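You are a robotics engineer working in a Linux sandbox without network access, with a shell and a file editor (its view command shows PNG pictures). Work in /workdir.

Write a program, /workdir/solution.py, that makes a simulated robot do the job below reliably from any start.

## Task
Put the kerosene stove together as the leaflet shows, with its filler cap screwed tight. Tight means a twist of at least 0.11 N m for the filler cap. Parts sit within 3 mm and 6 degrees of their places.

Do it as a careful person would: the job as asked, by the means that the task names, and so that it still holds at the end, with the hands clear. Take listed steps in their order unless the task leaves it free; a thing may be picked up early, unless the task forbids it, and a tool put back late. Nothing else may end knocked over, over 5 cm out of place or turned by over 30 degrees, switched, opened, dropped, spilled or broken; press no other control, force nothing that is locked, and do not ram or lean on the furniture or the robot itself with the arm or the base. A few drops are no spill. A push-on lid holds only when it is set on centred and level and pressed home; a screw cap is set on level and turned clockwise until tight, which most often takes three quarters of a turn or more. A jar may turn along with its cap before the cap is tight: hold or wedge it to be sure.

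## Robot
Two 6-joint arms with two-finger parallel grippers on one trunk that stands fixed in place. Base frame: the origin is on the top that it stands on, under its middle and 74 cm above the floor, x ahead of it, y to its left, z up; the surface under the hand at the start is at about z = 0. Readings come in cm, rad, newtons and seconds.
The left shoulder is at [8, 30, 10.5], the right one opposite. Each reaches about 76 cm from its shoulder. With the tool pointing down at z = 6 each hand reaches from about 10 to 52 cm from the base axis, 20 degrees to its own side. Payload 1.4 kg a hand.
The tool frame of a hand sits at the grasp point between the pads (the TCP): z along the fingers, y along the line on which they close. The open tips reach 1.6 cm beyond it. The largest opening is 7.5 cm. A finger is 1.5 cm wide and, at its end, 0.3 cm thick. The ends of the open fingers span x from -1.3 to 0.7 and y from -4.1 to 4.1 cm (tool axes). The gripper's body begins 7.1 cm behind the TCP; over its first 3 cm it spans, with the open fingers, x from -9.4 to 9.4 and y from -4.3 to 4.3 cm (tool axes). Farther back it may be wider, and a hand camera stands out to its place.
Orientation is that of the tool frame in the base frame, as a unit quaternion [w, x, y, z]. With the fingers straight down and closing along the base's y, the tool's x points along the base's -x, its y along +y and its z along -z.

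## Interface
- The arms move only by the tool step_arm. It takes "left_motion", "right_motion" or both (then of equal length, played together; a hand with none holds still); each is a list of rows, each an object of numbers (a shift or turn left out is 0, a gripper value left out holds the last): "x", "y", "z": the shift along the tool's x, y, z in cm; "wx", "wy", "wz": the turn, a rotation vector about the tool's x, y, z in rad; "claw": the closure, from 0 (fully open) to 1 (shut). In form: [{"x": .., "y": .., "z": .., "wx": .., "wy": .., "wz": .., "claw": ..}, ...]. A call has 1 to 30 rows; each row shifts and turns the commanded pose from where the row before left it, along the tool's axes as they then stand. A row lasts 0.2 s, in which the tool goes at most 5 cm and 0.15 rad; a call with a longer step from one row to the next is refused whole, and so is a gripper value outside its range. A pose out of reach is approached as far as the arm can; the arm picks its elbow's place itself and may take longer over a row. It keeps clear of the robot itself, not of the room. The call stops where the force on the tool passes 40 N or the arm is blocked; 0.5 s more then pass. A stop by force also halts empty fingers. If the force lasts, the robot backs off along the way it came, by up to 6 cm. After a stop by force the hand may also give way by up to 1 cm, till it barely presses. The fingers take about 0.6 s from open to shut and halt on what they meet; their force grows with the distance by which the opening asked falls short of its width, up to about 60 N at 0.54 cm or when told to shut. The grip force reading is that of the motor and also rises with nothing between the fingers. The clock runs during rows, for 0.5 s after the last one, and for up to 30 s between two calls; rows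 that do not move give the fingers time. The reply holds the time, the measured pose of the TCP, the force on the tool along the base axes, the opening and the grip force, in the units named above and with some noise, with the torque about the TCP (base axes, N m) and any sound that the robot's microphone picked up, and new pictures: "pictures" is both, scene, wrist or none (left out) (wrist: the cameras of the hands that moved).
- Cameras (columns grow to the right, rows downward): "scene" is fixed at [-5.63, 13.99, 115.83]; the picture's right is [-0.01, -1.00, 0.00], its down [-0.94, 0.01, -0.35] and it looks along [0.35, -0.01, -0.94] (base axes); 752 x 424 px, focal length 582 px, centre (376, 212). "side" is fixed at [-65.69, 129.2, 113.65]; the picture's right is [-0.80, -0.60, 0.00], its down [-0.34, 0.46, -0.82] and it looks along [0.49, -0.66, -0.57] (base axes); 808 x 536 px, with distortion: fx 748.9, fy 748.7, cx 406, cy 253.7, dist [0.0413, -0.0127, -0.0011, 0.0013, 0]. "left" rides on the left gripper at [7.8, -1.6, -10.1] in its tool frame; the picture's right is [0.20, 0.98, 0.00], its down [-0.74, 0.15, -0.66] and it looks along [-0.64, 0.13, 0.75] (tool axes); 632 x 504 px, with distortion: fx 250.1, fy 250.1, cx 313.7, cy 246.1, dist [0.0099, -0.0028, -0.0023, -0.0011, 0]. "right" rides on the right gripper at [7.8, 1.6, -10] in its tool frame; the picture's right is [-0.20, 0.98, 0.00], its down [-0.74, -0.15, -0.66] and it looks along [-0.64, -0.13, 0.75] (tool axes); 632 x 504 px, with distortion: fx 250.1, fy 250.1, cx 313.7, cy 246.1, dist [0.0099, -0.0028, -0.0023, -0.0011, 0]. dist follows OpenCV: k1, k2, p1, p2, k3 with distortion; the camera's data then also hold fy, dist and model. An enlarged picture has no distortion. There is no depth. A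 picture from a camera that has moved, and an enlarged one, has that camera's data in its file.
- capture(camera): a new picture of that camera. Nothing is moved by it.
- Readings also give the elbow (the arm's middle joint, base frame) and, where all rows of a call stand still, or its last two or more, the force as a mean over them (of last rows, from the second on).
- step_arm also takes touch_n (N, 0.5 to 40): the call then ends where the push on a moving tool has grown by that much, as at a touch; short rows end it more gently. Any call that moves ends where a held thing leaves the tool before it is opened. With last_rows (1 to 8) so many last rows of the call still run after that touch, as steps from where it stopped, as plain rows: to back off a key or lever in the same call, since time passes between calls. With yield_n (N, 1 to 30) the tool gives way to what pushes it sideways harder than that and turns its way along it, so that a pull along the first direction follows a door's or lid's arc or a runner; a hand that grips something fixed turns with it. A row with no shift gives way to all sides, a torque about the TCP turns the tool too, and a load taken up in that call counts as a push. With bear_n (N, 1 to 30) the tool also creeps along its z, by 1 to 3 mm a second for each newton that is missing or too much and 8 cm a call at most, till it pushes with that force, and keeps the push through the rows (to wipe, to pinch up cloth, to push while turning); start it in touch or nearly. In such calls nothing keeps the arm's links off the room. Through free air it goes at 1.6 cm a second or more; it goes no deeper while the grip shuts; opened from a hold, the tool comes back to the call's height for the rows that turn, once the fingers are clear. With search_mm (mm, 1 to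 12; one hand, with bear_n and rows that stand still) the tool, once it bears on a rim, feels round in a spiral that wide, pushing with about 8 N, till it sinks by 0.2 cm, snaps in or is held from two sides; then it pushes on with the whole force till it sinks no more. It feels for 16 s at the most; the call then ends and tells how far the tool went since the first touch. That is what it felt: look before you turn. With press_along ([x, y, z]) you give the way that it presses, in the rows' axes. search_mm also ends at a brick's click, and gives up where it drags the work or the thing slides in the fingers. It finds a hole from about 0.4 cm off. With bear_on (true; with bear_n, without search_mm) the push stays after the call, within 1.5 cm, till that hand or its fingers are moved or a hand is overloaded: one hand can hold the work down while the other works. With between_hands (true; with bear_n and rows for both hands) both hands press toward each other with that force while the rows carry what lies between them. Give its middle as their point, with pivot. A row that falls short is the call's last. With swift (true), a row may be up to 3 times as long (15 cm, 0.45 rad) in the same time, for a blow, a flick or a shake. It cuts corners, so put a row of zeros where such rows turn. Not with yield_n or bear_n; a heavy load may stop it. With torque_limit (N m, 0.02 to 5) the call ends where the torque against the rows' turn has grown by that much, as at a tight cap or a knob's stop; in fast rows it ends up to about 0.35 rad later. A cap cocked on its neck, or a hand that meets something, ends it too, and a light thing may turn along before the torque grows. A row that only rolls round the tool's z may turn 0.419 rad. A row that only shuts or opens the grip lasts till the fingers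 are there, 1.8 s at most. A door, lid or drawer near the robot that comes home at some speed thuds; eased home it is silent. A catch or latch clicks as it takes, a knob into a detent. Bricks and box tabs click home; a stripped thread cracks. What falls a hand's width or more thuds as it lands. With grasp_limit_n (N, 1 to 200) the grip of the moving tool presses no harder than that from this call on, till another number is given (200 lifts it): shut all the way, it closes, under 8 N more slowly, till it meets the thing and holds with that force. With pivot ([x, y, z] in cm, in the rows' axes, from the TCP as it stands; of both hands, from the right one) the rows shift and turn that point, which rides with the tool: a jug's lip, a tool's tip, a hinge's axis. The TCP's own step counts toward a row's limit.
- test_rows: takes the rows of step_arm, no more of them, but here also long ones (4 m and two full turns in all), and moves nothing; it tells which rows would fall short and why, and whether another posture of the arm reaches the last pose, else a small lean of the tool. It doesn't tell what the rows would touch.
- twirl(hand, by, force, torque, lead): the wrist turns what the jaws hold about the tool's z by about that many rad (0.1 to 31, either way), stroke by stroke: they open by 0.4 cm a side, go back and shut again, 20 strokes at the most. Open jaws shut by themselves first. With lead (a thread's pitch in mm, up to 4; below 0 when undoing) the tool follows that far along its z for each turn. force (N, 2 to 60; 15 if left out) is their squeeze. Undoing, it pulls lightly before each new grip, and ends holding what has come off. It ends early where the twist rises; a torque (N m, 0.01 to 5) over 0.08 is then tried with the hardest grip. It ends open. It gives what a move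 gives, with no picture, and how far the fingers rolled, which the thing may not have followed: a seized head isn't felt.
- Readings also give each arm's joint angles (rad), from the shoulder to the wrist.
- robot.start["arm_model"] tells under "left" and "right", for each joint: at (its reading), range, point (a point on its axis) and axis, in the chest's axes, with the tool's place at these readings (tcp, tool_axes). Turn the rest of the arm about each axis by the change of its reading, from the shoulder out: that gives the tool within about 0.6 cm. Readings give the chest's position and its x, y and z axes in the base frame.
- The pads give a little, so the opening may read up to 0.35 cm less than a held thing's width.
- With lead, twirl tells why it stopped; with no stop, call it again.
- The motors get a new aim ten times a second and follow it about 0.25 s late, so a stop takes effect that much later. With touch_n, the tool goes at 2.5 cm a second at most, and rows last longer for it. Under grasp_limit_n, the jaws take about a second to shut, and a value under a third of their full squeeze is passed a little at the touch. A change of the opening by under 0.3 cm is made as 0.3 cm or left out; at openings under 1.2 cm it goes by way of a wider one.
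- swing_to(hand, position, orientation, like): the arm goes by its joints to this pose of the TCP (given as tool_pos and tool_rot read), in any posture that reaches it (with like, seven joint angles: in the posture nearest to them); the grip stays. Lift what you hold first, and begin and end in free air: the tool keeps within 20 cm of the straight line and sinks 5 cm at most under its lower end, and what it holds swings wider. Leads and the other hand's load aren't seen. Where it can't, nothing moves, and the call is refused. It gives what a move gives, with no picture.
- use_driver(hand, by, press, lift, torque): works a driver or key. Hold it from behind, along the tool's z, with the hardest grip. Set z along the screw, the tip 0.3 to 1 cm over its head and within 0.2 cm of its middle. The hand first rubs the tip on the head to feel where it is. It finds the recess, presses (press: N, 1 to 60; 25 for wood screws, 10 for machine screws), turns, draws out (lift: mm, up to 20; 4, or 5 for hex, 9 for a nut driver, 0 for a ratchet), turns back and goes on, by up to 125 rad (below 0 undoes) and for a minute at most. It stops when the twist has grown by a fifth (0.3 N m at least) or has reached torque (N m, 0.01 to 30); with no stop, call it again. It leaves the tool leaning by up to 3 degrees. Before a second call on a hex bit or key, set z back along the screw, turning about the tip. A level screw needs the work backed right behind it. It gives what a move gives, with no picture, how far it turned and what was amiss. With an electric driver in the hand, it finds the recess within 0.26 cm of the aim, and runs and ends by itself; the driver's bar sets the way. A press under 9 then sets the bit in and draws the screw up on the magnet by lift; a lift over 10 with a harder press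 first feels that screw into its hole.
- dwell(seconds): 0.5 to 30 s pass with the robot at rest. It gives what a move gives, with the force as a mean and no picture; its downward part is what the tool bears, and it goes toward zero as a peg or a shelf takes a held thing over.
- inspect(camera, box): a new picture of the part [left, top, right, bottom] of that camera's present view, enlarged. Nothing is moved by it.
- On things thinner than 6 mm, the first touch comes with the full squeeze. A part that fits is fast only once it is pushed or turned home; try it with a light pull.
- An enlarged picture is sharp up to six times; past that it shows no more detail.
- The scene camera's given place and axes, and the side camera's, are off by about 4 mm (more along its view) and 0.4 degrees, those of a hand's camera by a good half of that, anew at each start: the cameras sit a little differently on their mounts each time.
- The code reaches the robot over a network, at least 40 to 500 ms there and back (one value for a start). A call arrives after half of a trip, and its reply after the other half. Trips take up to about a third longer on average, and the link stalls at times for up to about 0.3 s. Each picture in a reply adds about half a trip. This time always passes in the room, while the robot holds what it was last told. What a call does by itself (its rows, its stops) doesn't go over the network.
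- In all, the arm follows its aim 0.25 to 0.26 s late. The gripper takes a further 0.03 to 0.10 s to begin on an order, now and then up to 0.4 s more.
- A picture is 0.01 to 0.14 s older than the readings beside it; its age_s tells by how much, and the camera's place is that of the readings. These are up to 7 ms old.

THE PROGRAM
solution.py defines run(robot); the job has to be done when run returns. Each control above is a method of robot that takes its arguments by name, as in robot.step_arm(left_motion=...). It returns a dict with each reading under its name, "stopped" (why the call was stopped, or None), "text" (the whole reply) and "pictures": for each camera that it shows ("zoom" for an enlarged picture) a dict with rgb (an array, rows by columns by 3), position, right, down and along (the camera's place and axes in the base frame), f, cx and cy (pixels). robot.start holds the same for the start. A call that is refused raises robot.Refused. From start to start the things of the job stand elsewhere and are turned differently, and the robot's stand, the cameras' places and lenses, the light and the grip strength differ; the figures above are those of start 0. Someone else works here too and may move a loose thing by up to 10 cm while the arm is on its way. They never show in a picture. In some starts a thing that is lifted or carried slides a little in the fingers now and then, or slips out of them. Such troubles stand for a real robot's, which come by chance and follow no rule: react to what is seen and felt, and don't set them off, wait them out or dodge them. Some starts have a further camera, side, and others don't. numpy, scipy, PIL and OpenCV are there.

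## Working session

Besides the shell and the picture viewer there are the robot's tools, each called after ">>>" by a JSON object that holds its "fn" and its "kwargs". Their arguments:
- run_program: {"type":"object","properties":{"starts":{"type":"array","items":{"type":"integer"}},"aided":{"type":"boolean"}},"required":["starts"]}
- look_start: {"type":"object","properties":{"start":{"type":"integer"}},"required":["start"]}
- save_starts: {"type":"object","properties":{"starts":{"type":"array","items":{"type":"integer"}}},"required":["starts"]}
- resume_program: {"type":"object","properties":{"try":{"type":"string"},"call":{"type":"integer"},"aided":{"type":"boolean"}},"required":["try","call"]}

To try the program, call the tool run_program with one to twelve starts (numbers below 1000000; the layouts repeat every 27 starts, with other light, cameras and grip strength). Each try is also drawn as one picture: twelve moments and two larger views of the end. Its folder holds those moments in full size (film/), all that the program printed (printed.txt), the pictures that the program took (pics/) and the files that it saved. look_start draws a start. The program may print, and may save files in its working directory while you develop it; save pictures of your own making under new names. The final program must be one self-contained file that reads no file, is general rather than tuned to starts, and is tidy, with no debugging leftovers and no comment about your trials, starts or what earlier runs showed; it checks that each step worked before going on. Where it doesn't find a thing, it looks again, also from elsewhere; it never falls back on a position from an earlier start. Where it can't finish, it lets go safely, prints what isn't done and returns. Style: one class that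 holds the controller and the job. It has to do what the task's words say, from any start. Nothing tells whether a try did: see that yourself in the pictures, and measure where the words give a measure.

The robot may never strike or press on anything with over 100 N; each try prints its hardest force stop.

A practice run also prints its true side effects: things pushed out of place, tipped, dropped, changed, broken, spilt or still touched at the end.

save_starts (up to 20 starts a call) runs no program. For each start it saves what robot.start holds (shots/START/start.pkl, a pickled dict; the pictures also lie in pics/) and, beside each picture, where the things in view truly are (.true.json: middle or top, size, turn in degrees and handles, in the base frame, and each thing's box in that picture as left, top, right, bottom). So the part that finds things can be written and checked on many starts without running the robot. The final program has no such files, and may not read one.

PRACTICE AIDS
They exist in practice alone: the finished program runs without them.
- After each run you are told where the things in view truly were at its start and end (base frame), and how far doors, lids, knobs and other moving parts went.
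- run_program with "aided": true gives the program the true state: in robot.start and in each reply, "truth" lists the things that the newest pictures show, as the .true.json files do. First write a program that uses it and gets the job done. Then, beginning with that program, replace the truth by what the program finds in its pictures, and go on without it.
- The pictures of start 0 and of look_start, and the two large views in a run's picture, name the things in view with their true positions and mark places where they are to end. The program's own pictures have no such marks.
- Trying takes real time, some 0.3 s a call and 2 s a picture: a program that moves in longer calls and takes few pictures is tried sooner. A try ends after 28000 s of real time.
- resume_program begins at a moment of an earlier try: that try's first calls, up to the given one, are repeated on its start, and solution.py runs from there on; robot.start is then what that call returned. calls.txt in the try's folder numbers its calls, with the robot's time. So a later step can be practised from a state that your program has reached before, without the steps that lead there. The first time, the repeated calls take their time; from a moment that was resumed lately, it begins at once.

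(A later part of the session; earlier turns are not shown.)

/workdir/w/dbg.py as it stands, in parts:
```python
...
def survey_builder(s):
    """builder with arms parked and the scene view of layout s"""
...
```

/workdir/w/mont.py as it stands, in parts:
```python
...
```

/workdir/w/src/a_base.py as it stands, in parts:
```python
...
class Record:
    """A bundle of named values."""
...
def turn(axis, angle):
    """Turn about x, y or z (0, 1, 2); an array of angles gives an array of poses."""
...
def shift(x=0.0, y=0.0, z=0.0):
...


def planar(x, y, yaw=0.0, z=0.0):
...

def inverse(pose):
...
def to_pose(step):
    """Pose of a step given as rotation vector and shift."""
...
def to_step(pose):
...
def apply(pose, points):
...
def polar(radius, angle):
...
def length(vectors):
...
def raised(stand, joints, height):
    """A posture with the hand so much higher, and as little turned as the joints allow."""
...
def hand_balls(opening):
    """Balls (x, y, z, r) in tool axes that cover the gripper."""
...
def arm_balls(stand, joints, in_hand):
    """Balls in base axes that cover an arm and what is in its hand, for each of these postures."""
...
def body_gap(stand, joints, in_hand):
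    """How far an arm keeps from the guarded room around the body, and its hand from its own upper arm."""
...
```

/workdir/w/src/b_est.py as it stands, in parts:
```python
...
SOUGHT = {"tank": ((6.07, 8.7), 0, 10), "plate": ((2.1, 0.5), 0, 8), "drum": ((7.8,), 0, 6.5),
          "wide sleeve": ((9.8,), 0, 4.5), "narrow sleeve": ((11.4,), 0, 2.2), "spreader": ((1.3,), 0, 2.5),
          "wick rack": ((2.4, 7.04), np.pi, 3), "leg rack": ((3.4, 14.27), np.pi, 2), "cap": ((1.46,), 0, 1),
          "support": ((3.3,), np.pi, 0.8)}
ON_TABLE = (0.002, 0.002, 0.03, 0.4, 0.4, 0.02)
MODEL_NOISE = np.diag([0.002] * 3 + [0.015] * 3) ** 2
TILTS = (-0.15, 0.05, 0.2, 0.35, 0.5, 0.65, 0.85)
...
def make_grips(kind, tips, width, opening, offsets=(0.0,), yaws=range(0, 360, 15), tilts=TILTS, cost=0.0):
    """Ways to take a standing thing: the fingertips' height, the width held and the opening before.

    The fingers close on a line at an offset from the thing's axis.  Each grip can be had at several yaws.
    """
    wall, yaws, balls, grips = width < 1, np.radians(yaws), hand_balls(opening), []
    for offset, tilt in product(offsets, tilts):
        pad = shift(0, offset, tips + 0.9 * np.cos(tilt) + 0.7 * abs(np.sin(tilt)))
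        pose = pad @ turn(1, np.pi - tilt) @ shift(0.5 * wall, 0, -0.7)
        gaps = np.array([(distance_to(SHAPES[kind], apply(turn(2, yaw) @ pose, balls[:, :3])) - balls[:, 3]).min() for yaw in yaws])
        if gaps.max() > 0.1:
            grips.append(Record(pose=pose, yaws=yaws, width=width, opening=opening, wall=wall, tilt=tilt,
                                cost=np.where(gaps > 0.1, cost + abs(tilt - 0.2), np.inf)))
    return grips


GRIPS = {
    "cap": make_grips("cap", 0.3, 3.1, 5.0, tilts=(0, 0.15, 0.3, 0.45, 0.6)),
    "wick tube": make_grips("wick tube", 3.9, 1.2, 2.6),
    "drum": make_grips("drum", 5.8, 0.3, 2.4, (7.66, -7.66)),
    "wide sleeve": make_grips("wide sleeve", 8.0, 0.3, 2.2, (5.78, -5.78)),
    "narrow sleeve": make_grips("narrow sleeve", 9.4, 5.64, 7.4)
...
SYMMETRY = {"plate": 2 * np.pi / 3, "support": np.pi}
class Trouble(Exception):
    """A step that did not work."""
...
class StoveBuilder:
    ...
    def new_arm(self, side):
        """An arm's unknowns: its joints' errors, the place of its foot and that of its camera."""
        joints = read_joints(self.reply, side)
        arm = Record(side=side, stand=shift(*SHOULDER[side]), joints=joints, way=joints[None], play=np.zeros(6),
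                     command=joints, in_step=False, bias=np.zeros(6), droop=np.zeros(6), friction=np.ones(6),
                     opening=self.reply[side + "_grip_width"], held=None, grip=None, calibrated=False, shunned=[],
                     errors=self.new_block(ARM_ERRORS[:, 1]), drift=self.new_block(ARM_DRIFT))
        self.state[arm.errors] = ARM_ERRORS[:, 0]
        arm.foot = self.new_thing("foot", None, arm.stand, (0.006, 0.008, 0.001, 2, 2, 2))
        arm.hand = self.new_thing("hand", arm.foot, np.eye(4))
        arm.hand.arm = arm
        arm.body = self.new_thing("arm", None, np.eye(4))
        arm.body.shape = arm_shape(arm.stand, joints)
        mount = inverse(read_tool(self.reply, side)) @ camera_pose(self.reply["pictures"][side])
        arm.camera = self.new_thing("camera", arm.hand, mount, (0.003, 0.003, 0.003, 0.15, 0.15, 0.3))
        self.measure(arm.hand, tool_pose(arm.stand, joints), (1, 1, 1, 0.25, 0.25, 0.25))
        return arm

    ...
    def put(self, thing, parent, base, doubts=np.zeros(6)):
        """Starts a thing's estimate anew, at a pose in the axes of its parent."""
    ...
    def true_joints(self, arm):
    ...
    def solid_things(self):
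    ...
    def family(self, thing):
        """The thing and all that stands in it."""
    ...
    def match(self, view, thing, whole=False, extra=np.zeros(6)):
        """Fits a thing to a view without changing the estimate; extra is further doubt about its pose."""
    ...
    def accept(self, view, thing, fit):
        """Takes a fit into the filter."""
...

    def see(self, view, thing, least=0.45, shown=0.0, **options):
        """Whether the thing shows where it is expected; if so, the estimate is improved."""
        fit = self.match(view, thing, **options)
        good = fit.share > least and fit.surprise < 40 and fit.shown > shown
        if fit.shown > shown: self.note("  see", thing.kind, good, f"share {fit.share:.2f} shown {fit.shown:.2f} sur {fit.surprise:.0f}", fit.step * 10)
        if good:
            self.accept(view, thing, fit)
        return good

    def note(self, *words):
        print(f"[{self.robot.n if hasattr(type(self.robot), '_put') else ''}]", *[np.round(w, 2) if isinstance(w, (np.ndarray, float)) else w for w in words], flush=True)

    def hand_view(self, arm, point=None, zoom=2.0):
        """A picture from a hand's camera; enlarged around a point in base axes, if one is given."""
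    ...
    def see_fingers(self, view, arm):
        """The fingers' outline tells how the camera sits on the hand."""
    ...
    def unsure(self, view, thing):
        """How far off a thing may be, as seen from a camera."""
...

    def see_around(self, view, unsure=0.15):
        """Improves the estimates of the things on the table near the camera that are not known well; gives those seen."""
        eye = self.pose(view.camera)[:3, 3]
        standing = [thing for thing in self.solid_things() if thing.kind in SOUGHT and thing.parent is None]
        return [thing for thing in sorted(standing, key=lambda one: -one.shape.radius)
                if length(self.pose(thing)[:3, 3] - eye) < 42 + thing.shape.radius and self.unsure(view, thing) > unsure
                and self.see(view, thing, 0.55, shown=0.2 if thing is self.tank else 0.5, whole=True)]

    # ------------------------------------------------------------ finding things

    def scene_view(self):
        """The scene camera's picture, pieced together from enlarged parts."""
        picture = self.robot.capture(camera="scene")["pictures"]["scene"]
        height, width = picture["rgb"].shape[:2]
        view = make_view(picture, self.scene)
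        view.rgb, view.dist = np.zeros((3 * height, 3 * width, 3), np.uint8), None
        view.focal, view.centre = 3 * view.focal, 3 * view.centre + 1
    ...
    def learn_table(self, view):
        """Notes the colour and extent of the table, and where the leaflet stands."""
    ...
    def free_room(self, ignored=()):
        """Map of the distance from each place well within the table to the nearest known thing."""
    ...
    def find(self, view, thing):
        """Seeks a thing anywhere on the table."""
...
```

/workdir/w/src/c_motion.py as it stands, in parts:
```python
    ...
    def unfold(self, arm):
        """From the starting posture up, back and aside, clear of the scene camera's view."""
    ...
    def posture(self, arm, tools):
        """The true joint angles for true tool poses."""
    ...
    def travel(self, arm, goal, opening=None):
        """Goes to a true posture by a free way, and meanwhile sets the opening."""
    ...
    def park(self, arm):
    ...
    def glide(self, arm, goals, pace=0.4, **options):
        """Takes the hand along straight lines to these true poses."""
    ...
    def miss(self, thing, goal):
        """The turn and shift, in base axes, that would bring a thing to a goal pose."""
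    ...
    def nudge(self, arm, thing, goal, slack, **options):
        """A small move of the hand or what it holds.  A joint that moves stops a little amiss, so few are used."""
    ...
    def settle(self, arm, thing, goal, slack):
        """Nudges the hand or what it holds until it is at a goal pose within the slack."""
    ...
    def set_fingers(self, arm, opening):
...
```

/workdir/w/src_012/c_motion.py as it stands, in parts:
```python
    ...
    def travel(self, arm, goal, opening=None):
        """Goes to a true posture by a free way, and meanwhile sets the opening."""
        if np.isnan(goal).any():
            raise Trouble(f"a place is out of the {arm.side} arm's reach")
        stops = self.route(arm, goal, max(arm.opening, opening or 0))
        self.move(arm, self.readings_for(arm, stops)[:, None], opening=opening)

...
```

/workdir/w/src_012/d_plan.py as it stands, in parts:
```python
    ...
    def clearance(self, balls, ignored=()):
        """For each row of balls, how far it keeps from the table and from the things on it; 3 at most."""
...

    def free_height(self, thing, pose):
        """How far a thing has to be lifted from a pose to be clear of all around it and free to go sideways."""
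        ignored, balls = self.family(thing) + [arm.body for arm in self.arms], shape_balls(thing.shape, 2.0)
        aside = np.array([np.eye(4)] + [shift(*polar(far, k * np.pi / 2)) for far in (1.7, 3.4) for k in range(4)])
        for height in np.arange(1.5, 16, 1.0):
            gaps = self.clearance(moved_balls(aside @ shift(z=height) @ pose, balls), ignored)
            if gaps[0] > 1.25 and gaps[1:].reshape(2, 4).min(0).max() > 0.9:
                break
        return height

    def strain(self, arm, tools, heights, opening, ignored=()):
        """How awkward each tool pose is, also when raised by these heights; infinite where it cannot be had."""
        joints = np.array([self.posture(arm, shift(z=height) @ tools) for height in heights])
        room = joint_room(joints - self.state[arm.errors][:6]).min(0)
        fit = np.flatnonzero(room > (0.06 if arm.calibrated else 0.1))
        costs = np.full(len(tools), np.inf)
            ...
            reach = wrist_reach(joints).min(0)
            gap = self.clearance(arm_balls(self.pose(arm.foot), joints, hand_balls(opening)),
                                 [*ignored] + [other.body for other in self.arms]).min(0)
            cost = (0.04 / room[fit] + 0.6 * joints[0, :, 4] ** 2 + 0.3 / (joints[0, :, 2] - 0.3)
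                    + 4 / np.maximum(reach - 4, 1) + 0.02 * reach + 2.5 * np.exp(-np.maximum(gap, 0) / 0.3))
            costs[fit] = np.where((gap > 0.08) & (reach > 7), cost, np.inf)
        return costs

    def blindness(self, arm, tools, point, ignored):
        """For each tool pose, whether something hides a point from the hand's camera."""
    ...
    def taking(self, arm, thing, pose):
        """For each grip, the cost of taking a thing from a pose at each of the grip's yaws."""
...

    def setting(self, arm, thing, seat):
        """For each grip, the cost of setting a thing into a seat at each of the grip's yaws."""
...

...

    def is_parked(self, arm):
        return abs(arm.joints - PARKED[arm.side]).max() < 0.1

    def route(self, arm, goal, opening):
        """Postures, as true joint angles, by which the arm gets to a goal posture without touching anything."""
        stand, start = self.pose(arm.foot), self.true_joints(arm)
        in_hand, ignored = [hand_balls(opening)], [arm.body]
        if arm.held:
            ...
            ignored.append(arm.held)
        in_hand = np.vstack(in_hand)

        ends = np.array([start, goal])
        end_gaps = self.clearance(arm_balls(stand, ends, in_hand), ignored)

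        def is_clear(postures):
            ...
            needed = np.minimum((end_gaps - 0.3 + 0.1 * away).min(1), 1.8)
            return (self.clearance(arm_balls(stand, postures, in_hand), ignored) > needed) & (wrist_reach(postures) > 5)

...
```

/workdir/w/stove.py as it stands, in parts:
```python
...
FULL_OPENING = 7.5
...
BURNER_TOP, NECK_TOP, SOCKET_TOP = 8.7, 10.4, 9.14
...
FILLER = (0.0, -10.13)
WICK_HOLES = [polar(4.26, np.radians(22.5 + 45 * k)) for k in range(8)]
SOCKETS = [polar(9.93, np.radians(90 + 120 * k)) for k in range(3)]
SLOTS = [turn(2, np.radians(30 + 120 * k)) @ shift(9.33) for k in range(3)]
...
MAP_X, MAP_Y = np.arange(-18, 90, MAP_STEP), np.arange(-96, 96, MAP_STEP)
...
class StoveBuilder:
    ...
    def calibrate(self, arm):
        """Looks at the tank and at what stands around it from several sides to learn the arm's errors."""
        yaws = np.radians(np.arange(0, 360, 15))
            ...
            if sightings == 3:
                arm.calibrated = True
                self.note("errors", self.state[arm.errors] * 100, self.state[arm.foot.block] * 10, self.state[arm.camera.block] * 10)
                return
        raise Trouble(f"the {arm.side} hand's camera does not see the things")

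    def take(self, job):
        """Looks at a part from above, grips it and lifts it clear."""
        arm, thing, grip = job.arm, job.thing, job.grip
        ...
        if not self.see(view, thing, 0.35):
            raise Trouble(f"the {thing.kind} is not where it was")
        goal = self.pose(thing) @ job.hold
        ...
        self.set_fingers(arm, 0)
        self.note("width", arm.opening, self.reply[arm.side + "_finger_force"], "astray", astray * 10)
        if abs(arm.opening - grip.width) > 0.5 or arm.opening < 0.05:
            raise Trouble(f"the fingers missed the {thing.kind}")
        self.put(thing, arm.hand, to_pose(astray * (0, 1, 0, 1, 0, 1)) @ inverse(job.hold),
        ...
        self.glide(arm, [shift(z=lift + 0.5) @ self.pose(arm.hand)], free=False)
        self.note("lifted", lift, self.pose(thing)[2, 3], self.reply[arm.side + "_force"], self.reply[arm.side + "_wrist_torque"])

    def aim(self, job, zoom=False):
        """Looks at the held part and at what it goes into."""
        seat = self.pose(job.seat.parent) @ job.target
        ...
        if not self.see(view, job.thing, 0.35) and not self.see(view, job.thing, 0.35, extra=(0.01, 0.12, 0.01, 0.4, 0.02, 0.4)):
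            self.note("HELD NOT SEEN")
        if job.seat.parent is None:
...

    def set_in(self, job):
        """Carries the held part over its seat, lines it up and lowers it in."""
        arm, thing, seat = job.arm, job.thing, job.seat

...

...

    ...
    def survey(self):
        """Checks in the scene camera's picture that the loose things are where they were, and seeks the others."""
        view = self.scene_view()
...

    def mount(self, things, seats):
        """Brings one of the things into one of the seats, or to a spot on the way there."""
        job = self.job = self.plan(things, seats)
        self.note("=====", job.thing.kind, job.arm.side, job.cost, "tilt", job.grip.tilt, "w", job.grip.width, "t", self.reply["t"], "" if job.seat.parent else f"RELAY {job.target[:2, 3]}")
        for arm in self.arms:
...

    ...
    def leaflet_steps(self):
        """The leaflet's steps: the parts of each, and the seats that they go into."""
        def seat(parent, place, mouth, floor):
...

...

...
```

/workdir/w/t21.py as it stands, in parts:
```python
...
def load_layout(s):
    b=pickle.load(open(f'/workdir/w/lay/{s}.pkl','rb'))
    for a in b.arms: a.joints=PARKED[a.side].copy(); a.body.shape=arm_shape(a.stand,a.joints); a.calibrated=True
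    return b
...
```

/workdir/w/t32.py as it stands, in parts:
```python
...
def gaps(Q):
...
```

```bash
cd /workdir/w; python3 - <<'EOF'
def sub(f,a,b,n=1):
    s=open(f).read(); assert s.count(a)>=1,(f,a); open(f,'w').write(s.replace(a,b) if n==0 else s.replace(a,b,n))
def between(f,a,b,new):
    s=open(f).read(); i=s.index(a); j=s.index(b,i); open(f,'w').write(s[:i]+new+s[j:])
D='src/d_plan.py'
sub(D,'''    def free_height(self''','''    def gaps(self, arm, postures, in_hand, ignored):
        """For each true posture, how far an arm and what is in its hand keep from everything."""
        return np.minimum(self.clearance(arm_balls(self.pose(arm.foot), postures, in_hand), ignored),
                          body_gap(arm.stand, postures - self.offsets(arm), in_hand) - 0.7)

    def free_height(self''')
sub(D,'joints - self.state[arm.errors][:6]','joints - self.offsets(arm)')
sub(D,'''            gap = self.clearance(arm_balls(self.pose(arm.foot), joints, hand_balls(opening)),
                                 [*ignored] + [other.body for other in self.arms]).min(0)
''','''            gap = self.gaps(arm, joints, hand_balls(opening), [*ignored] + [other.body for other in self.arms]).min(0)
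''')
sub(D,'''            costs[fit] = np.where''','''            cost += sum(3 * np.exp(-length(joints[0] - shunned) ** 2 / 0.3) for shunned in arm.shunned)
            costs[fit] = np.where''')
sub(D,'(0.06 if arm.calibrated else 0.1)','0.06')
between(D,'    def setting(self','    def is_parked(self','''    def setting(self, arm, thing, seat, grips):
        """For each grip, the cost of setting a thing into a seat at each of the grip's yaws."""
        pose = self.pose(seat.parent) @ seat.pose
        lift = self.free_height(thing, pose)
        mouth = apply(pose, (0, 0, seat.depth + 0.3))
        costs = []
        for grip in grips:
            tools = pose @ turn(2, grip.yaws) @ grip.pose
            cost = self.strain(arm, tools, (0, lift / 2, max(lift, self.rise(thing, grip))), grip.release, [thing])
            if thing.shape.radius < 2.5 and np.isfinite(cost).any():
                cost += 2 * self.blindness(arm, shift(z=seat.depth) @ tools, mouth, [thing])
            if thing is self.cap and seat.parent:
                stroke = np.cumprod([np.isfinite(np.roll(cost, k)) for k in range(1, 9)], 0).sum(0)
                cost += np.where(stroke > 1, 8 / np.maximum(stroke, 1) + 2 * grip.tilt, np.inf)
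            costs.append(cost)
        return costs

    def rise(self, thing, grip):
        """How far the hand has to be raised from a grip for the fingers to be well above the thing."""
        return thing.shape.height - grip.pose[2, 3] + 3.5

    def starts(self, things, pose=None):
        """The ways to get hold of one of the things, or of the first one at the given pose."""
        for arm in self.arms:
            if arm.held and pose is None:
                yaws = np.arange(0, 6.28, SYMMETRY.get(arm.held.kind, np.radians(15)))
                grip = Record(**{**vars(arm.grip), "pose": self.pose(arm.hand, arm.held), "yaws": yaws})
                return [Record(arm=arm, thing=arm.held, grips=[grip], costs=[np.where(yaws > 0, np.inf, 0)])]
        return [Record(arm=arm, thing=thing, grips=GRIPS[thing.kind],
                       costs=self.taking(arm, thing, self.pose(thing) if pose is None else pose))
                for arm, thing in product(self.arms, things if pose is None else things[:1])]

    def best_job(self, starts, seats, known):
        """The easiest way from one of the starts to one of the seats; the costs of setting are kept in known."""
        def distance(arm, pose):
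            return length(pose[:2, 3] - arm.stand[:2, 3])

        best = Record(cost=np.inf)
        for start, seat in product([start for start in starts if np.isfinite(np.hstack(start.costs)).any()], seats):
            arm, thing = start.arm, start.thing
            key = arm, seat, start.grips[0]
            if key not in known:
                known[key] = self.setting(arm, thing, seat, start.grips)
            extra = 0.7 * self.is_parked(arm) + 0.06 * distance(arm, self.pose(thing)) * (len(starts) > 2)
            if len(seats) > 3:
                extra += 0.15 * (length(self.pose(seat.parent)[:2, 3] - arm.stand[:2, 3]) + 5
                                 - distance(arm, self.pose(seat.parent) @ seat.pose))
            for grip, pick, place in zip(start.grips, start.costs, known[key]):
                turns = grip.yaws - grip.yaws[:, None]
                costs = pick[:, None] + place + extra
                if thing.kind in SYMMETRY:
                    costs[np.cos(2 * np.pi * turns / SYMMETRY[thing.kind]) < 0.999] = np.inf
                i, j = np.unravel_index(costs.argmin(), costs.shape)
                if costs[i, j] < best.cost:
                    best = Record(cost=costs[i, j], arm=arm, thing=thing, seat=seat, grip=grip,
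                                  hold=turn(2, grip.yaws[i]) @ grip.pose, target=seat.pose @ turn(2, turns[i, j]))
        return best

    def spots(self, thing):
        """Seats on the free table where a thing can be put down for a new grip, the most promising first."""
        room = self.free_room(self.family(thing))[::10, ::10] - thing.shape.radius
        places = np.dstack(np.meshgrid(MAP_X[::10], MAP_Y[::10]))[room > 2]
        reaches = np.array([abs(length(places - arm.stand[:2, 3]) - 30) for arm in self.arms])
        awkward = 0.5 * reaches.max(0) + 0.5 * reaches.min(0) - np.minimum(room[room > 2], 7)
        for _ in range(min(len(places), 30)):
            place = places[awkward.argmin()]
            awkward += 8 * np.exp(-length(places - place) ** 2 / 40)
            for yaw in np.arange(0, SYMMETRY.get(thing.kind, 0.1) - 0.01, np.pi / 3):
                yield Record(parent=None, pose=planar(*place, yaw), depth=0.0)

    def plan(self, things, seats):
        """The easiest job that brings one of the things to one of the seats, or else to a spot on the way there."""
        starts, known = self.starts(things), {}
        best = self.best_job(starts, seats, known)
        if np.isfinite(best.cost):
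            return best
        for count, spot in enumerate(self.spots(things[0])):
            job = self.best_job(starts, [spot], known)
            if job.cost < best.cost:
                job.cost += self.best_job(self.starts([job.thing], spot.pose), seats, known).cost
                best = min(best, job, key=lambda one: one.cost)
            if count > 8 and np.isfinite(best.cost):
                return best
        raise Trouble(f"no way to take the {things[0].kind} to its place")

''')
sub(D,'''        stand, start = self.pose(arm.foot), self.true_joints(arm)
''','''        if np.isnan(goal).any():
            raise Trouble(f"a place is out of the {arm.side} arm's reach")
        stand, start = self.pose(arm.foot), self.true_joints(arm)
''')
sub(D,'''        in_hand = np.vstack(in_hand)

        ends = np.array([start, goal])
        end_gaps = self.clearance(arm_balls(stand, ends, in_hand), ignored)
''','''        in_hand, ends = np.vstack(in_hand), np.array([start, goal])
        end_gaps = self.gaps(arm, ends, in_hand, ignored)
''')
sub(D,'(self.clearance(arm_balls(stand, postures, in_hand), ignored) > needed)','(self.gaps(arm, postures, in_hand, ignored) > needed)')
B='src/b_est.py'
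sub(B,'''width=width, opening=opening, wall=wall, tilt=tilt,
                                cost''','''width=width, opening=opening, wall=wall, tilt=tilt,
                                release=min(1.1 * width + 0.9, FULL_OPENING),
                                cost''')
sub(B,' calibrated=False,','')
sub(B,'''MODEL_NOISE = ''','''# Growing doubts about a thing that was jogged, and about one that slid in the fingers.
JOGGED = np.array([[0] * 6, [0.02, 0.02, 0.03, 0.25, 0.25, 0.2], [0.06, 0.06, 0.1, 0.8, 0.8, 0.4]])
SLID = np.array([[0] * 6, [0.01, 0.08, 0.01, 0.3, 0.03, 0.3], [0.03, 0.25, 0.03, 0.8, 0.05, 0.8]])
MODEL_NOISE = ''')
between(B,'    def see(self','    def note(self','''    def see(self, view, thing, least=0.4, shown=0.0, whole=False, extras=JOGGED[:1]):
        """Whether the thing shows where it is expected, within one of the extra doubts; if so, the estimate is improved."""
        best = Record(merit=-1.0)
        for rank, extra in enumerate(extras):
            fit = self.match(view, thing, whole, extra)
            fit.merit = fit.share - 0.08 * rank - 0.006 * max(fit.surprise - 20, 0) if fit.shown > shown else 0.0
            fit.rank = rank
            best = max(best, fit, key=lambda one: one.merit)
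            if best.merit > 0.72:
                break
        if best.shown > shown: self.note("  see", thing.kind, best.merit > least, f"share {best.share:.2f} shown {best.shown:.2f} sur {best.surprise:.0f} rank {best.rank}", best.step * 10)
        if best.merit > least:
            self.accept(view, thing, best)
        return best.merit > least

''')
between(B,'    def see_around(self','    # ------------------------------------------------------------ finding','''    def near(self, view, reach):
        """The things that stand on the table within reach of a camera, the largest first."""
        eye = self.pose(view.camera)[:3, 3]
        return sorted((thing for thing in self.solid_things() if thing.kind in SOUGHT and thing.parent is None
                       and length(self.pose(thing)[:3, 3] - eye) < reach + thing.shape.radius), key=lambda one: -one.shape.radius)

    def see_around(self, view, unsure=0.15):
        """Improves the estimates of the things on the table near the camera that are not known well; gives those seen."""
        return [thing for thing in self.near(view, 42) if self.unsure(view, thing) > unsure
                and self.see(view, thing, 0.55, shown=0.2 if thing is self.tank else 0.5, whole=True)]

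    def has_gone(self, view, thing):
        """Whether a view that should show a thing well does not show it."""
        fit = self.match(view, thing, True, JOGGED[1])
        self.note("  check", thing.kind, fit.share, fit.shown, fit.surprise)
        return fit.shown > 0.3 and fit.share < 0.3

''')
EOF
cat > src/e_job.py <<'EOF'

    # ------------------------------------------------------------ looking

    def calibrate(self, arm):
        """Looks at the tank and at what stands around it from several sides to learn the arm's errors."""
        yaws = np.radians(np.arange(0, 360, 15))
        tools, costs = [], []
        for rank, landmark in enumerate((self.tank, self.plate, self.drum, self.wide, self.wick_rack)):
            if self.known(landmark) and landmark.parent is None:
                top = max(self.pose(member)[2, 3] + member.shape.height for member in self.family(landmark))
                for tilt, away in product((0.3, 0.5, 0.7, 0.9), (9, 14, 20)):
                    tools.append(shift(*self.pose(landmark)[:2, 3], top) @ turn(2, yaws) @ turn(1, np.pi - tilt) @ shift(1, 0, -away))
                    costs.append(self.strain(arm, tools[-1], (0, -4), FULL_OPENING) + 3 * np.sqrt(rank))
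        postures, costs = self.posture(arm, np.vstack(tools)), np.hstack(costs)
        sightings = 0
        for opening in (6.0, 4.0, 2.0) * 3:
            goal = postures[costs.argmin()]
            costs += 5 * np.exp(-length(np.nan_to_num(postures - goal)) ** 2 / 0.8)
            self.travel(arm, goal, opening)
            view = self.hand_view(arm)
            self.see_fingers(view, arm)
            sightings += bool(self.see_around(view, 0))
            if sightings == 3:
                arm.calibrated = True
                self.note("errors", self.state[arm.errors] * 100, self.state[arm.foot.block] * 10, self.state[arm.camera.block] * 10)
                return
        raise Trouble(f"the {arm.side} hand's camera does not see the things")

    def survey(self):
        """Checks in the scene camera's picture that the loose things are where they were, and seeks the others."""
        view = self.scene_view()
        if self.table is None:
            self.learn_table(view)
        loose = [thing for thing in self.things if thing.kind in SOUGHT and (thing.parent is None or thing.base is None)]
        for thing in loose:
            if self.known(thing) and self.has_gone(view, thing):
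                thing.base = None
        for thing in loose:
            if not self.known(thing):
                self.find(view, thing)
                self.note("  find", thing.kind, self.known(thing) and to_step(self.pose(thing)))

    # ------------------------------------------------------------ handling parts

    def approach(self, arm, tool, opening):
        """Goes to a low pose by way of a high one, from which it checks that nothing below has been moved."""
        goal = self.posture(arm, tool)
        high = raised(self.pose(arm.foot), goal, 16 - tool[2, 3])
        if tool[2, 3] < 13 and not arm.shunned and self.gaps(arm, high[None], hand_balls(opening), [arm.body])[0] > 1:
            self.travel(arm, high, opening)
            view = self.hand_view(arm)
            for thing in self.near(view, 30):
                if self.has_gone(view, thing):
                    raise Trouble(f"the {thing.kind} is not where it was")
        self.travel(arm, goal, opening)

    def take(self, job):
        """Looks at a part from above, grips it and lifts it clear."""
        arm, thing, grip = job.arm, job.thing, job.grip
        rise = self.rise(thing, grip)
        self.approach(arm, shift(z=rise) @ self.pose(thing) @ job.hold, grip.opening)
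        view = self.hand_view(arm)
        self.see_around(view)
        if not self.see(view, thing, 0.35, extras=JOGGED):
            raise Trouble(f"the {thing.kind} is not where it was")
        goal = self.pose(thing) @ job.hold
        self.glide(arm, [shift(z=rise - 0.8) @ goal, goal])
        self.settle(arm, arm.hand, goal, (0.03, 0.03, 0.03, 0.1, 0.1, 0.12))
        lift = self.free_height(thing, self.pose(thing))
        astray = to_step(self.pose(thing, arm.hand) @ job.hold)
        self.set_fingers(arm, 0)
        self.note("width", arm.opening, self.reply[arm.side + "_finger_force"], "astray", astray * 10)
        if not self.is_gripping(arm, grip):
            raise Trouble(f"the fingers missed the {thing.kind}")
        self.put(thing, arm.hand, to_pose(astray * (0, 1, 0, 1, 0, 1)) @ inverse(job.hold),
                 (0.04, 0.02, 0.06, 0.1, 0.05, 0.08) if grip.wall else (0.008, 0.015, 0.015, 0.06, 0.02, 0.06))
        arm.held, arm.grip = thing, grip
        self.lift(arm, lift + 0.5)
        self.note("lifted", lift, self.pose(thing)[2, 3], arm.opening)

    def is_gripping(self, arm, grip):
        return abs(arm.opening - grip.width) < 0.5 and arm.opening > 0.05

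    def see_stove(self, view):
        """Whether a view shows the stove where it is expected."""
        if self.see(view, self.tank, 0.45, shown=0.08, extras=JOGGED[:2]) | any(
                [self.see(view, member, 0.45, shown=0.08) for member in self.family(self.tank)[1:]
                 if member.shape.radius > 2.5 or member.kind == "leg"]):
            return True
        return self.see(view, self.tank, 0.45, shown=0.05, whole=True, extras=JOGGED)

    def aim(self, job, zoom=False):
        """Looks at the held part and at what it goes into."""
        arm, seat = job.arm, self.pose(job.seat.parent) @ job.target
        view = self.hand_view(arm, apply(seat, (0, 0, job.seat.depth + 1.5)) if zoom else None)
        if not self.is_gripping(arm, arm.grip):
            raise Trouble(f"the {job.thing.kind} slipped out of the fingers")
        if not self.see(view, job.thing, 0.3, extras=SLID):
            self.note("HELD NOT SEEN")
        if job.seat.parent is None:
            self.see_around(view)
        elif not self.see_stove(view):
            raise Trouble("the stove is not where it was")

    def set_in(self, job):
        """Carries the held part over its seat, lines it up and lowers it in."""
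        arm, thing, seat = job.arm, job.thing, job.seat

        def target(height, aside=(0, 0)):
            return shift(*aside, height) @ self.pose(seat.parent) @ job.target

        def tool(height):
            return target(height) @ self.pose(arm.hand, thing)

        lift = max(self.free_height(thing, target(0)), seat.depth + 1.5)
        self.travel(arm, self.posture(arm, tool(lift)))
        self.aim(job)
        if not np.isfinite(self.strain(arm, tool(0)[None], (0, seat.depth + 0.5), arm.opening, [thing], 0.5)):
            raise Trouble(f"the {thing.kind} cannot be set in as it is held")
        self.glide(arm, [tool(lift - 0.5), tool(seat.depth + 0.5)])
        small = thing.shape.radius < 2.5
        fine = 0.05 if small and thing is not self.cap else 0.1
        slack = np.array([0.015, 0.015, {"plate": 0.008, "support": 0.015}.get(thing.kind, 0.3), fine, fine, 0.25])
        sight = np.arctan2(*(target(0) - self.pose(arm.camera))[1::-1, 3])
        for aside in [(0, 0)] * 2 + [polar(0.16, sight + k * np.pi / 2) for k in (0, 2, 1, 3)]:
            self.aim(job, small)
            self.settle(arm, thing, target(seat.depth + 0.4, aside), slack)
            deep = max(seat.depth - 0.8, -0.2)
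            self.nudge(arm, thing, target(deep, aside), slack * (1.5, 1.5, 1, 1, 1, 0.6), free=False)
            self.note("dip", self.miss(thing, target(deep)) * 10, "F", self.reply[arm.side + "_force"])
            if seat.depth < 0.5 or self.miss(thing, target(seat.depth))[5] > 0.25:
                break
            self.lift(arm, 0.5)
        else:
            raise Trouble(f"the {thing.kind} does not go in")
        self.glide(arm, [tool(-0.25)], 0.3, free=False, bearing=False)
        self.note("down", self.miss(thing, target(0)) * 10, "F", self.reply[arm.side + "_force"])

    def let_go(self, job):
        """Opens the fingers, draws back and checks that the part sits as it should."""
        arm, thing, seat = job.arm, job.thing, job.seat
        felt = -self.miss(thing, self.pose(seat.parent) @ job.target)[5]
        self.set_fingers(arm, job.grip.release)
        arm.held = None
        self.put(thing, seat.parent, job.target, (0.02, 0.02, 0.02, 0.05, 0.05, 0.1) if seat.parent else ON_TABLE)
        self.lift(arm, self.rise(thing, job.grip))
        view = self.hand_view(arm)
        if seat.parent:
            self.see_stove(view)
        seen = self.see(view, thing, 0.35, extras=JOGGED)
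        astray = to_step(inverse(job.target) @ self.pose(thing, seat.parent))
        self.note("seated", astray * 10, "felt", felt * 10, seen)
        if not seen and felt > 0.3 or length(astray[:2]) > 0.09 or length(astray[3:]) > 0.4:
            raise Trouble(f"the {thing.kind} does not sit in its place")

    def screw(self, job):
        """Turns the cap clockwise, stroke by stroke, until it resists three times running."""
        arm, cap, grip = job.arm, self.cap, job.grip
        height = CAP_LOOSE

        def tool(yaw, rise=0.0):
            return self.pose(self.tank) @ shift(*FILLER, height + rise) @ turn(2, yaw) @ grip.pose

        def yaw_now(near):
            across = self.pose(arm.hand, self.tank)[:2, 1] / tool_side
            return near + (np.arctan2(-across[0], across[1]) - near + np.pi) % (2 * np.pi) - np.pi

        tool_side = 1.0
        across = grip.pose[:2, 1]
        grip = Record(**{**vars(grip), "pose": turn(2, -np.arctan2(-across[0], across[1])) @ grip.pose})
        start = yaw_now(0)
        offsets = np.radians(np.arange(0, 181, 10))
        usable = [np.cumprod(np.isfinite(self.strain(arm, tool(start + sign * offsets), (0,), grip.release, [cap]))).sum()
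                  for sign in (-1, 1)]
        low = start - offsets[max(usable[0] - 1, 1)]
        high = min(start + offsets[max(usable[1] - 1, 0)], low + np.pi)
        self.note("stroke", np.degrees([low, start, high]))
        turned, stops = 0.0, []
        while turned < 25:
            while start > low + 0.15:
                try:
                    self.glide(arm, [tool(yaw, -0.15) for yaw in np.linspace(start, low, int((start - low) / 0.3) + 2)[1:]],
                               0.5, free=False, bearing=False, torque_limit=0.2)
                    turned, start = turned + start - low, low
                except Stopped as stop:
                    if "torque" not in str(stop):
                        raise
                    turned, start = turned + start - yaw_now(start), yaw_now(start)
                    stops.append(turned)
                self.note("turn", turned, stops, "miss", self.miss(arm.hand, tool(start)) * 10, "F", self.reply[arm.side + "_force"], "T", self.reply[arm.side + "_wrist_torque"], arm.opening)
                if len(stops) > 2 and stops[-1] - stops[-3] < 0.3:
                    job.target = shift(*FILLER, CAP_TIGHT)
                    return
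            self.set_fingers(arm, grip.release)
            arm.held = None
            self.put(cap, self.tank, shift(*FILLER, height), (0.03, 0.03, 0, 0.04, 0.04, 0.2))
            start = high
            self.glide(arm, [tool(yaw) for yaw in np.linspace(low, high, 12)[1:]], 0.85)
            view = self.hand_view(arm)
            self.see(view, self.tank, extras=JOGGED[:2])
            self.see(view, cap)
            height = self.pose(cap, self.tank)[2, 3]
            self.note("cap", to_step(shift(*np.negative(FILLER)) @ self.pose(cap, self.tank)), to_step(self.pose(self.tank)))
            self.settle(arm, arm.hand, tool(high), (0.02, 0.02, 0.2, 0.08, 0.08, 0.12))
            self.set_fingers(arm, 0)
        raise Trouble("the cap does not get tight")

    def mount(self, things, seats):
        """Brings one of the things into one of the seats, or to a spot on the way there."""
        job = self.job = self.plan(things, seats)
        self.note("=====", job.thing.kind, job.arm.side, job.cost, "tilt", job.grip.tilt, "w", job.grip.width, "t", self.reply["t"], "" if job.seat.parent else f"RELAY {job.target[:2, 3]}")
        for arm in self.arms:
            if arm is not job.arm:
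                self.park(arm)
        if not job.arm.held:
            self.take(job)
        self.set_in(job)
        if job.thing is self.cap and job.seat.parent:
            self.screw(job)
        self.let_go(job)
        if job.seat.parent:
            job.thing.seat = job.seat
        for arm in self.arms:
            arm.shunned = []

    def recover(self):
        """Draws the arms back, keeping what they still hold, and looks where things are now."""
        for arm in self.arms:
            if not self.is_parked(arm):
                self.hand_view(arm)
                arm.shunned.append(self.true_joints(arm))
                if arm.held and not self.is_gripping(arm, arm.grip):
                    arm.held.parent = arm.held.base = arm.held = None
                if not arm.held:
                    self.set_fingers(arm, arm.opening + 1.2)
                with suppress(Trouble):
                    self.lift(arm, 4)
                self.hand_view(arm)
                if not arm.held:
                    self.park(arm)
        self.survey()

    # ------------------------------------------------------------ the job

    def leaflet_steps(self):
        """The leaflet's steps: the parts of each, and the seats that they go into."""
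        def seat(parent, place, mouth, floor):
            return Record(parent=parent, pose=place @ shift(z=floor), depth=mouth - floor)

        middle = np.eye(4)
        return [([self.cap], [seat(self.tank, shift(*FILLER), NECK_TOP, CAP_LOOSE)]),
                (self.wicks, [seat(self.tank, shift(*at), BURNER_TOP, TANK_TOP) for at in WICK_HOLES]),
                ([self.drum], [seat(self.tank, middle, 9.41, BURNER_FLOOR)]),
                ([self.wide], [seat(self.tank, middle, 9.38, BURNER_FLOOR)]),
                ([self.narrow], [seat(self.tank, middle, 9.64, BURNER_FLOOR)]),
                ([self.spreader], [seat(self.narrow, middle, 11.4, 10.35)]),
                (self.legs, [seat(self.tank, shift(*at), SOCKET_TOP, TANK_TOP) for at in SOCKETS]),
                ([self.plate], [seat(self.tank, middle, TANK_TOP + 14.9, TANK_TOP + 13.45)]),
                (self.supports, [seat(self.plate, slot, 1.26, 0.6) for slot in SLOTS])]

    def build(self):
        for arm in self.arms:
            self.unfold(arm)
        self.survey()
        for arm in self.arms:
            try:
                self.calibrate(arm)
            except Trouble as trouble:
                self.note("TROUBLE", trouble)
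            self.park(arm)
        if not all(map(self.known, self.things)):
            self.survey()
        for parts, seats in self.steps:
            troubles = 0
            while troubles < 4:
                things = [part for part in parts if self.known(part) and part.seat is None]
                if not things or not self.known(seats[0].parent):
                    break
                try:
                    self.mount(things, [seat for seat in seats if all(part.seat is not seat for part in parts)])
                    troubles = 0
                except Trouble as trouble:
                    self.note("TROUBLE", trouble)
                    troubles += 1
                    self.recover()
            if any(arm.held for arm in self.arms):
                break
        self.note("UNDONE", [part.kind for parts, _ in self.steps for part in parts if part.seat is None])
        for arm in self.arms:
            self.park(arm)
EOF
python3 - <<'EOF'
def sub(f,a,b,n=1):
    s=open(f).read(); assert s.count(a)>=1,(f,a); open(f,'w').write(s.replace(a,b) if n==0 else s.replace(a,b,n))
D='/workdir/w/src/d_plan.py'
sub(D,'''opening, ignored=()):
        """How awkward each tool pose is, also when raised by these heights; infinite where it cannot be had."""''','''opening, ignored=(), caution=1.0):
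        """How awkward each tool pose is, also when raised by these heights; infinite where it cannot be had."""''')
sub(D,'room > 0.06)','room > 0.06 * caution)')
sub(D,'(gap > 0.08) & (reach > 7)','(gap > 0.48 * caution - 0.4) & (reach > 5 + 2 * caution)')
E='/workdir/w/src/e_job.py'
sub(E,'[:2, 1] / tool_side','[:2, 1]'); sub(E,'        tool_side = 1.0\n','')
sub(E,'                arm.calibrated = True\n','')
EOF
python3 build.py; sed -i 's/; a.calibrated=True//' t21.py; (python3 t20.py $(seq 0 13) > o1.txt 2>&1 &  python3 t20.py $(seq 14 25) > o2.txt 2>&1; wait); cat o1.txt o2.txt | cut -c1-200
```

```text
0 8s tank 86; plat 91; drum 46/43; wide 59/20; narr 77; spre 87; wick 58/40; leg  75; cap 81; supp 73/66; supp 66/0; supp 76/29
1 8s tank 85; plat 83; drum 48/22; wide 69/27; narr 88; spre 79; wick 51/40; leg  74/12; cap 76; supp 77/70; supp 70/67; supp 67/19
2 7s tank 86; plat 83; drum 49/47; wide 68/21; narr 90; spre 82; wick 57/44; leg  77; cap 72/35; supp 78; supp 79; supp 82
3 9s tank 77; plat 86; drum 45/23; wide 48/23; narr 83; spre 86; wick 55/46; leg  71/47; cap 78; supp 80; supp 88/44; supp 87/44
4 8s tank 78; plat 85; drum 45/28; wide 50/30; narr 90; spre 76; wick 55/43; leg  70/47; cap 88; supp 78; supp 81; supp 72/44
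5 6s tank 89; plat 88; drum 45/23; wide 85; narr 86; spre 98; wick 61/43; leg  64/37; cap 82; supp 77/74; supp 74/73; supp 73/0
6 6s tank 88; plat 88; drum 51/49; wide 57/34; narr 76; spre 86; wick 68/51; leg  76; cap 66/31; supp 76; supp 81; supp 78
7 6s tank 85; plat 75; drum 55/26; wide 63/60; narr 89; spre 85; wick 61/47; leg  79; cap 66/38; supp 82; supp 79/73; supp 82/73
8 7s tank 87; plat 90; drum 53/21; wide 89; narr 80; spre 92; wick 63/45; leg  73/46; cap 77; supp 82; supp 80; supp 80/24
9 8s tank 82; plat 82; drum 47/21; wide 54/30; narr 73/37; spre 86; wick 56/41; leg  68/49; cap 85; supp 90; supp 80; supp 89/0
10 6s tank 77; plat 90; drum 53/18; wide 53/28; narr 84; spre 88; wick 58/44; leg  84; cap 86; supp 81/35; supp 79/35; supp 83/35
11 6s tank 83; plat 83; drum 47/42; wide 60/27; narr 87; spre 85; wick 63/47; leg  68/45; cap 85; supp 78; supp 70/0; supp 87/0
12 5s tank 80; plat 87; drum 48/21; wide 62/27; narr 84; spre 93; wick 63/47; leg  78; cap 82; supp 78; supp 75/70; supp 71/0
13 5s tank 89; plat 87; drum 52/23; wide 59/31; narr 77; spre 85; wick 66/51; leg  76; cap 78; supp 75/73; supp 74/73; supp 73/0
14 6s tank 82; plat 82; drum 52/28; wide 55/52; narr 90; spre 74/0; wick 54/42; leg  80; cap 80; supp 81; supp 83; supp 71/44
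15 9s tank 82; plat 88; drum 47/26; wide 48/29; narr 78; spre 86; wick 55/41; leg  74/46; cap 67/0; supp 95/70; supp 75/70; supp 70/0
16 6s tank 89; plat 81; drum 51/20; wide 87; narr 76; spre 87; wick 59/47; leg  76; cap 84; supp 77/74; supp 79/74; supp 74/26
17 8s tank 86; plat 89; drum 44/22; wide 55/25; narr 92; spre 88; wick 57/42; leg  74/48; cap 72/25; supp 81/72; supp 82/72; supp 72/0
18 8s tank 78; plat 83; drum 49/20; wide 52/20; narr 88; spre 77; wick 53/42; leg  65/47; cap 83; supp 76; supp 80; supp 72/55
19 6s tank 82; plat 87; drum 45/40; wide 70/38; narr 88; spre 90; wick 64/49; leg  70/45; cap 91/0; supp 81; supp 69/0; supp 72/31
20 12s tank MISSED 13/10; plat 92; drum 41/21; wide MISSED 23/22; narr MISSED 24/23; spre MISSED 36/34; wick MISSED 20/18; leg  71/44; cap MISSED 38/36; supp 76; supp 83/69; supp 69/45
21 6s tank 77; plat 94; drum 87; wide 94; narr 82; spre 92; wick 70/51; leg  83; cap 88; supp 73/69; supp 69/0; supp 87/0
22 7s tank 87; plat 87; drum 55/19; wide 55/30; narr 84; spre 80; wick 44/40; leg  71/69; cap 75; supp 84/70; supp 70/69; supp 69/0
23 8s tank 79; plat 85; drum 57/25; wide 58/23; narr 89; spre 88; wick 49/40; leg  79; cap 76; supp 80; supp 78; supp 90
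24 5s tank 88; plat 91; drum 52/46; wide 57/26; narr 87; spre 88; wick 60/45; leg  71/50; cap 75; supp 81; supp 77; supp 70/30
Traceback (most recent call last):
  File "/workdir/w/t20.py", line 4, in <module>
    b,v=survey_builder(s); t0=time.time()
        ~~~~~~~~~~~~~~^^^
  File "/workdir/w/dbg.py", line 27, in survey_builder
    L=pickle.load(open(f'/workdir/runs/008_start{s}/log.pkl','rb')); q={h:np.array([0,-1.1,1,-.3,0,0]) for h in PARKED}
                  ~~~~^^^^^^^^^^^^^^^^^^^^^^^^^^^^^^^^^^^^^^^^^^^^
FileNotFoundError: [Errno 2] No such file or directory: '/workdir/runs/008_start25/log.pkl'
```

```bash
cd /workdir/w; python3 t20.py 20; python3 -c "
from dbg import *
b,v=survey_builder(20); cv2.imwrite('/tmp/m.png',cv2.resize(v.rgb[...,::-1],None,fx=.4,fy=.4,interpolation=cv2.INTER_AREA))"; (python3 t21.py $(seq 0 11) > o1.txt 2>&1 &  python3 t21.py $(seq 12 19) 21 22 23 24 > o2.txt 2>&1; wait); cat o1.txt o2.txt | sed 's/(-\?[0-9.]*)//g' | cut -c1-220
```

```text
20 9s tank MISSED 13/10; plat 92; drum 41/21; wide MISSED 23/22; narr MISSED 24/23; spre MISSED 36/34; wick MISSED 20/18; leg  71/44; cap MISSED 38/36; supp 76; supp 83/69; supp 69/45
0 18s/8s cap: l5 wick: l5 r6 r5 r6 r6 r5 r5 r3 drum: r3 wide: r3 narr: l3 spre: l2 leg: l4 l4 l3NOWAYh plat: l4 supp: l5 l5 l8>NOWAYh l5
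1 15s/5s cap: l5 wick: l5 l5 l5 l5 l6 l5 l5 l3 drum: l2 wide: r6> l3 narr: l3 spre: l2 leg: l4 l4 l3 plat: l4 supp: l5 l6 l4
2 18s/7s cap: r4 wick: r4 r4 r5 r5 r5 r4 r5 r2 drum: r2 wide: r3 narr: r3 spre: r3 leg: r4 r5 r3 plat: r8> r4 supp: r6 r9 l7> r4
3 17s/8s cap: l4 wick: l5 l6 l6 l6 l6 r5 r6 l3 drum: l3 wide: l3 narr: l3 spre: l2 leg: l4 l4 l3 plat: l4 supp: l5 l6 l6>NOWAYh l3
4 11s/4s cap: l4 wick: l5 l6 r6 r5 r5 r4 r4 l4 drum: l3 wide: r4 narr: l3 spre: l3 leg: l4 l4 NONE plat: l4 supp: l4 l5 l5
5 26s/10s cap: r5 wick: r4 r4 r5 r5 r5 r4 r4 r2 drum: r2 wide: r3 narr: r3 spre: r5> r2 leg: r4 r4 r3 plat: r4 supp: r7 l6> r6 l6> r4
6 19s/7s cap: r5 wick: r4 r4 r5 r5 r5 r4 r4 r3 drum: r3 wide: r3 narr: r3 spre: r3 leg: l5 l4 r4 plat: r5 supp: l5 l7> r6 l8> r6
7 32s/11s cap: r4 wick: r4 r4 r5 r5 r5 r5 r5 r3 drum: r2 wide: r3 narr: r6> r2 spre: r3 leg: r4 r5 r3 plat: r8> r4 supp: l7> r5 l8> r6 l8> r6
8 17s/5s cap: l5 wick: l4 l5 l5 l5 l6 l5 r5 l3 drum: l2 wide: r5> l3 narr: l3 spre: l4 leg: l4 l4 l5 plat: l3 supp: l5 l6 l5
9 12s/4s cap: l6 wick: l4 l4 l4 l5 l5 l4 l4 l2 drum: l2 wide: l3 narr: l3 spre: l3 leg: l4 l4 l3 plat: l3 supp: l5 l7 l7
10 18s/6s cap: r5 wick: r3 r4 r4 r4 r4 r3 r4 r2 drum: r2 wide: r3 narr: r3 spre: r2 leg: l5 l5 l4 plat: l4 supp: l7 r8> r5 r7> r5
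11 13s/4s cap: l5 wick: l5 l5 r6 r5 r5 r4 r4 l6 drum: l3 wide: r4 narr: l3 spre: l3 leg: l4 l4 l3 plat: l3 supp: l5 l6 l3
12 22s/8s cap: l4 wick: l4 l5 l5 l5 l6 l5 l5 l3 drum: l2 wide: l3 narr: l6> l2 spre: l3 leg: l4 l4 l3 plat: l4 supp: l5 l6 l6> l4
13 16s/6s cap: r5 wick: r4 r4 r4 r4 r5 r4 r4 r3 drum: r3 wide: r3 narr: r3 spre: r3 leg: l5 l4 r4 plat: l9> l4 supp: l4 l7 r11> r5
14 13s/4s cap: l5 wick: l5 l5 l5 r6 r5 r4 r4 r3 drum: r3 wide: r3 narr: l3 spre: l3 leg: l4 l4 l3 plat: l3 supp: l4 l7 NONE
15 17s/4s cap: l5 wick: r5 r4 r5 r5 r5 r4 r4 r3 drum: r3 wide: r3 narr: r5> r3 spre: r3 leg: l4 l4 r4NOWAYh plat: l4 supp: l5 l6 l6
16 20s/5s cap: l5 wick: l4 l4 l5 l5 l6 l5 l5 l3 drum: l2 wide: l3 narr: l3 spre: l2 leg: l4 l4 l4 plat: l4 supp: l6 l6 NONE
17 15s/6s cap: l5 wick: l5 l5 l5 r6 r5 r4 r4 l3 drum: l3 wide: r4 narr: l3 spre: r4 leg: l4 l4 l3 plat: l4 supp: l4 l6 l5
18 12s/5s cap: r5 wick: r4 r4 r4 r4 r5 r4 r4 r2 drum: r2 wide: r3 narr: r3 spre: r2 leg: r4 r4 r3 plat: r4 supp: r7 r8 r6
19 19s/7s cap: l5 wick: r5 r4 r5 r5 r5 r4 r4 r3 drum: r2 wide: r3 narr: r3 spre: r3 leg: l5 l5 l3 plat: l4 supp: l5 l7 l6
21 25s/13s cap: l5 wick: l4 l5 l5 l5 l6 l5 l5 l3 drum: l2 wide: l3 narr: l3 spre: l3 leg: l4 l4 l3 plat: l4 supp: l6 l7 l6> l3
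22 12s/5s cap: r5 wick: r4 r4 r4 r5 r5 r4 r4 r2 drum: r2 wide: r3 narr: r3 spre: r3 leg: l5 r6 r3 plat: r5 supp: r7 r7 r4
23 20s/6s cap: l5 wick: l5 l5 l5 l5 l6 l5 l5 l3 drum: l3 wide: l3 narr: l3 spre: l3 leg: l4 l5 l3 plat: l5 supp: l6 l7 l8> r4
24 16s/5s cap: r5 wick: r4 r4 r4 r4 r5 r4 r4 r3 drum: r2 wide: r3 narr: r4 spre: r3 leg: l4 l5 l3NOWAYh plat: l4 supp: l7 l8 r7
```

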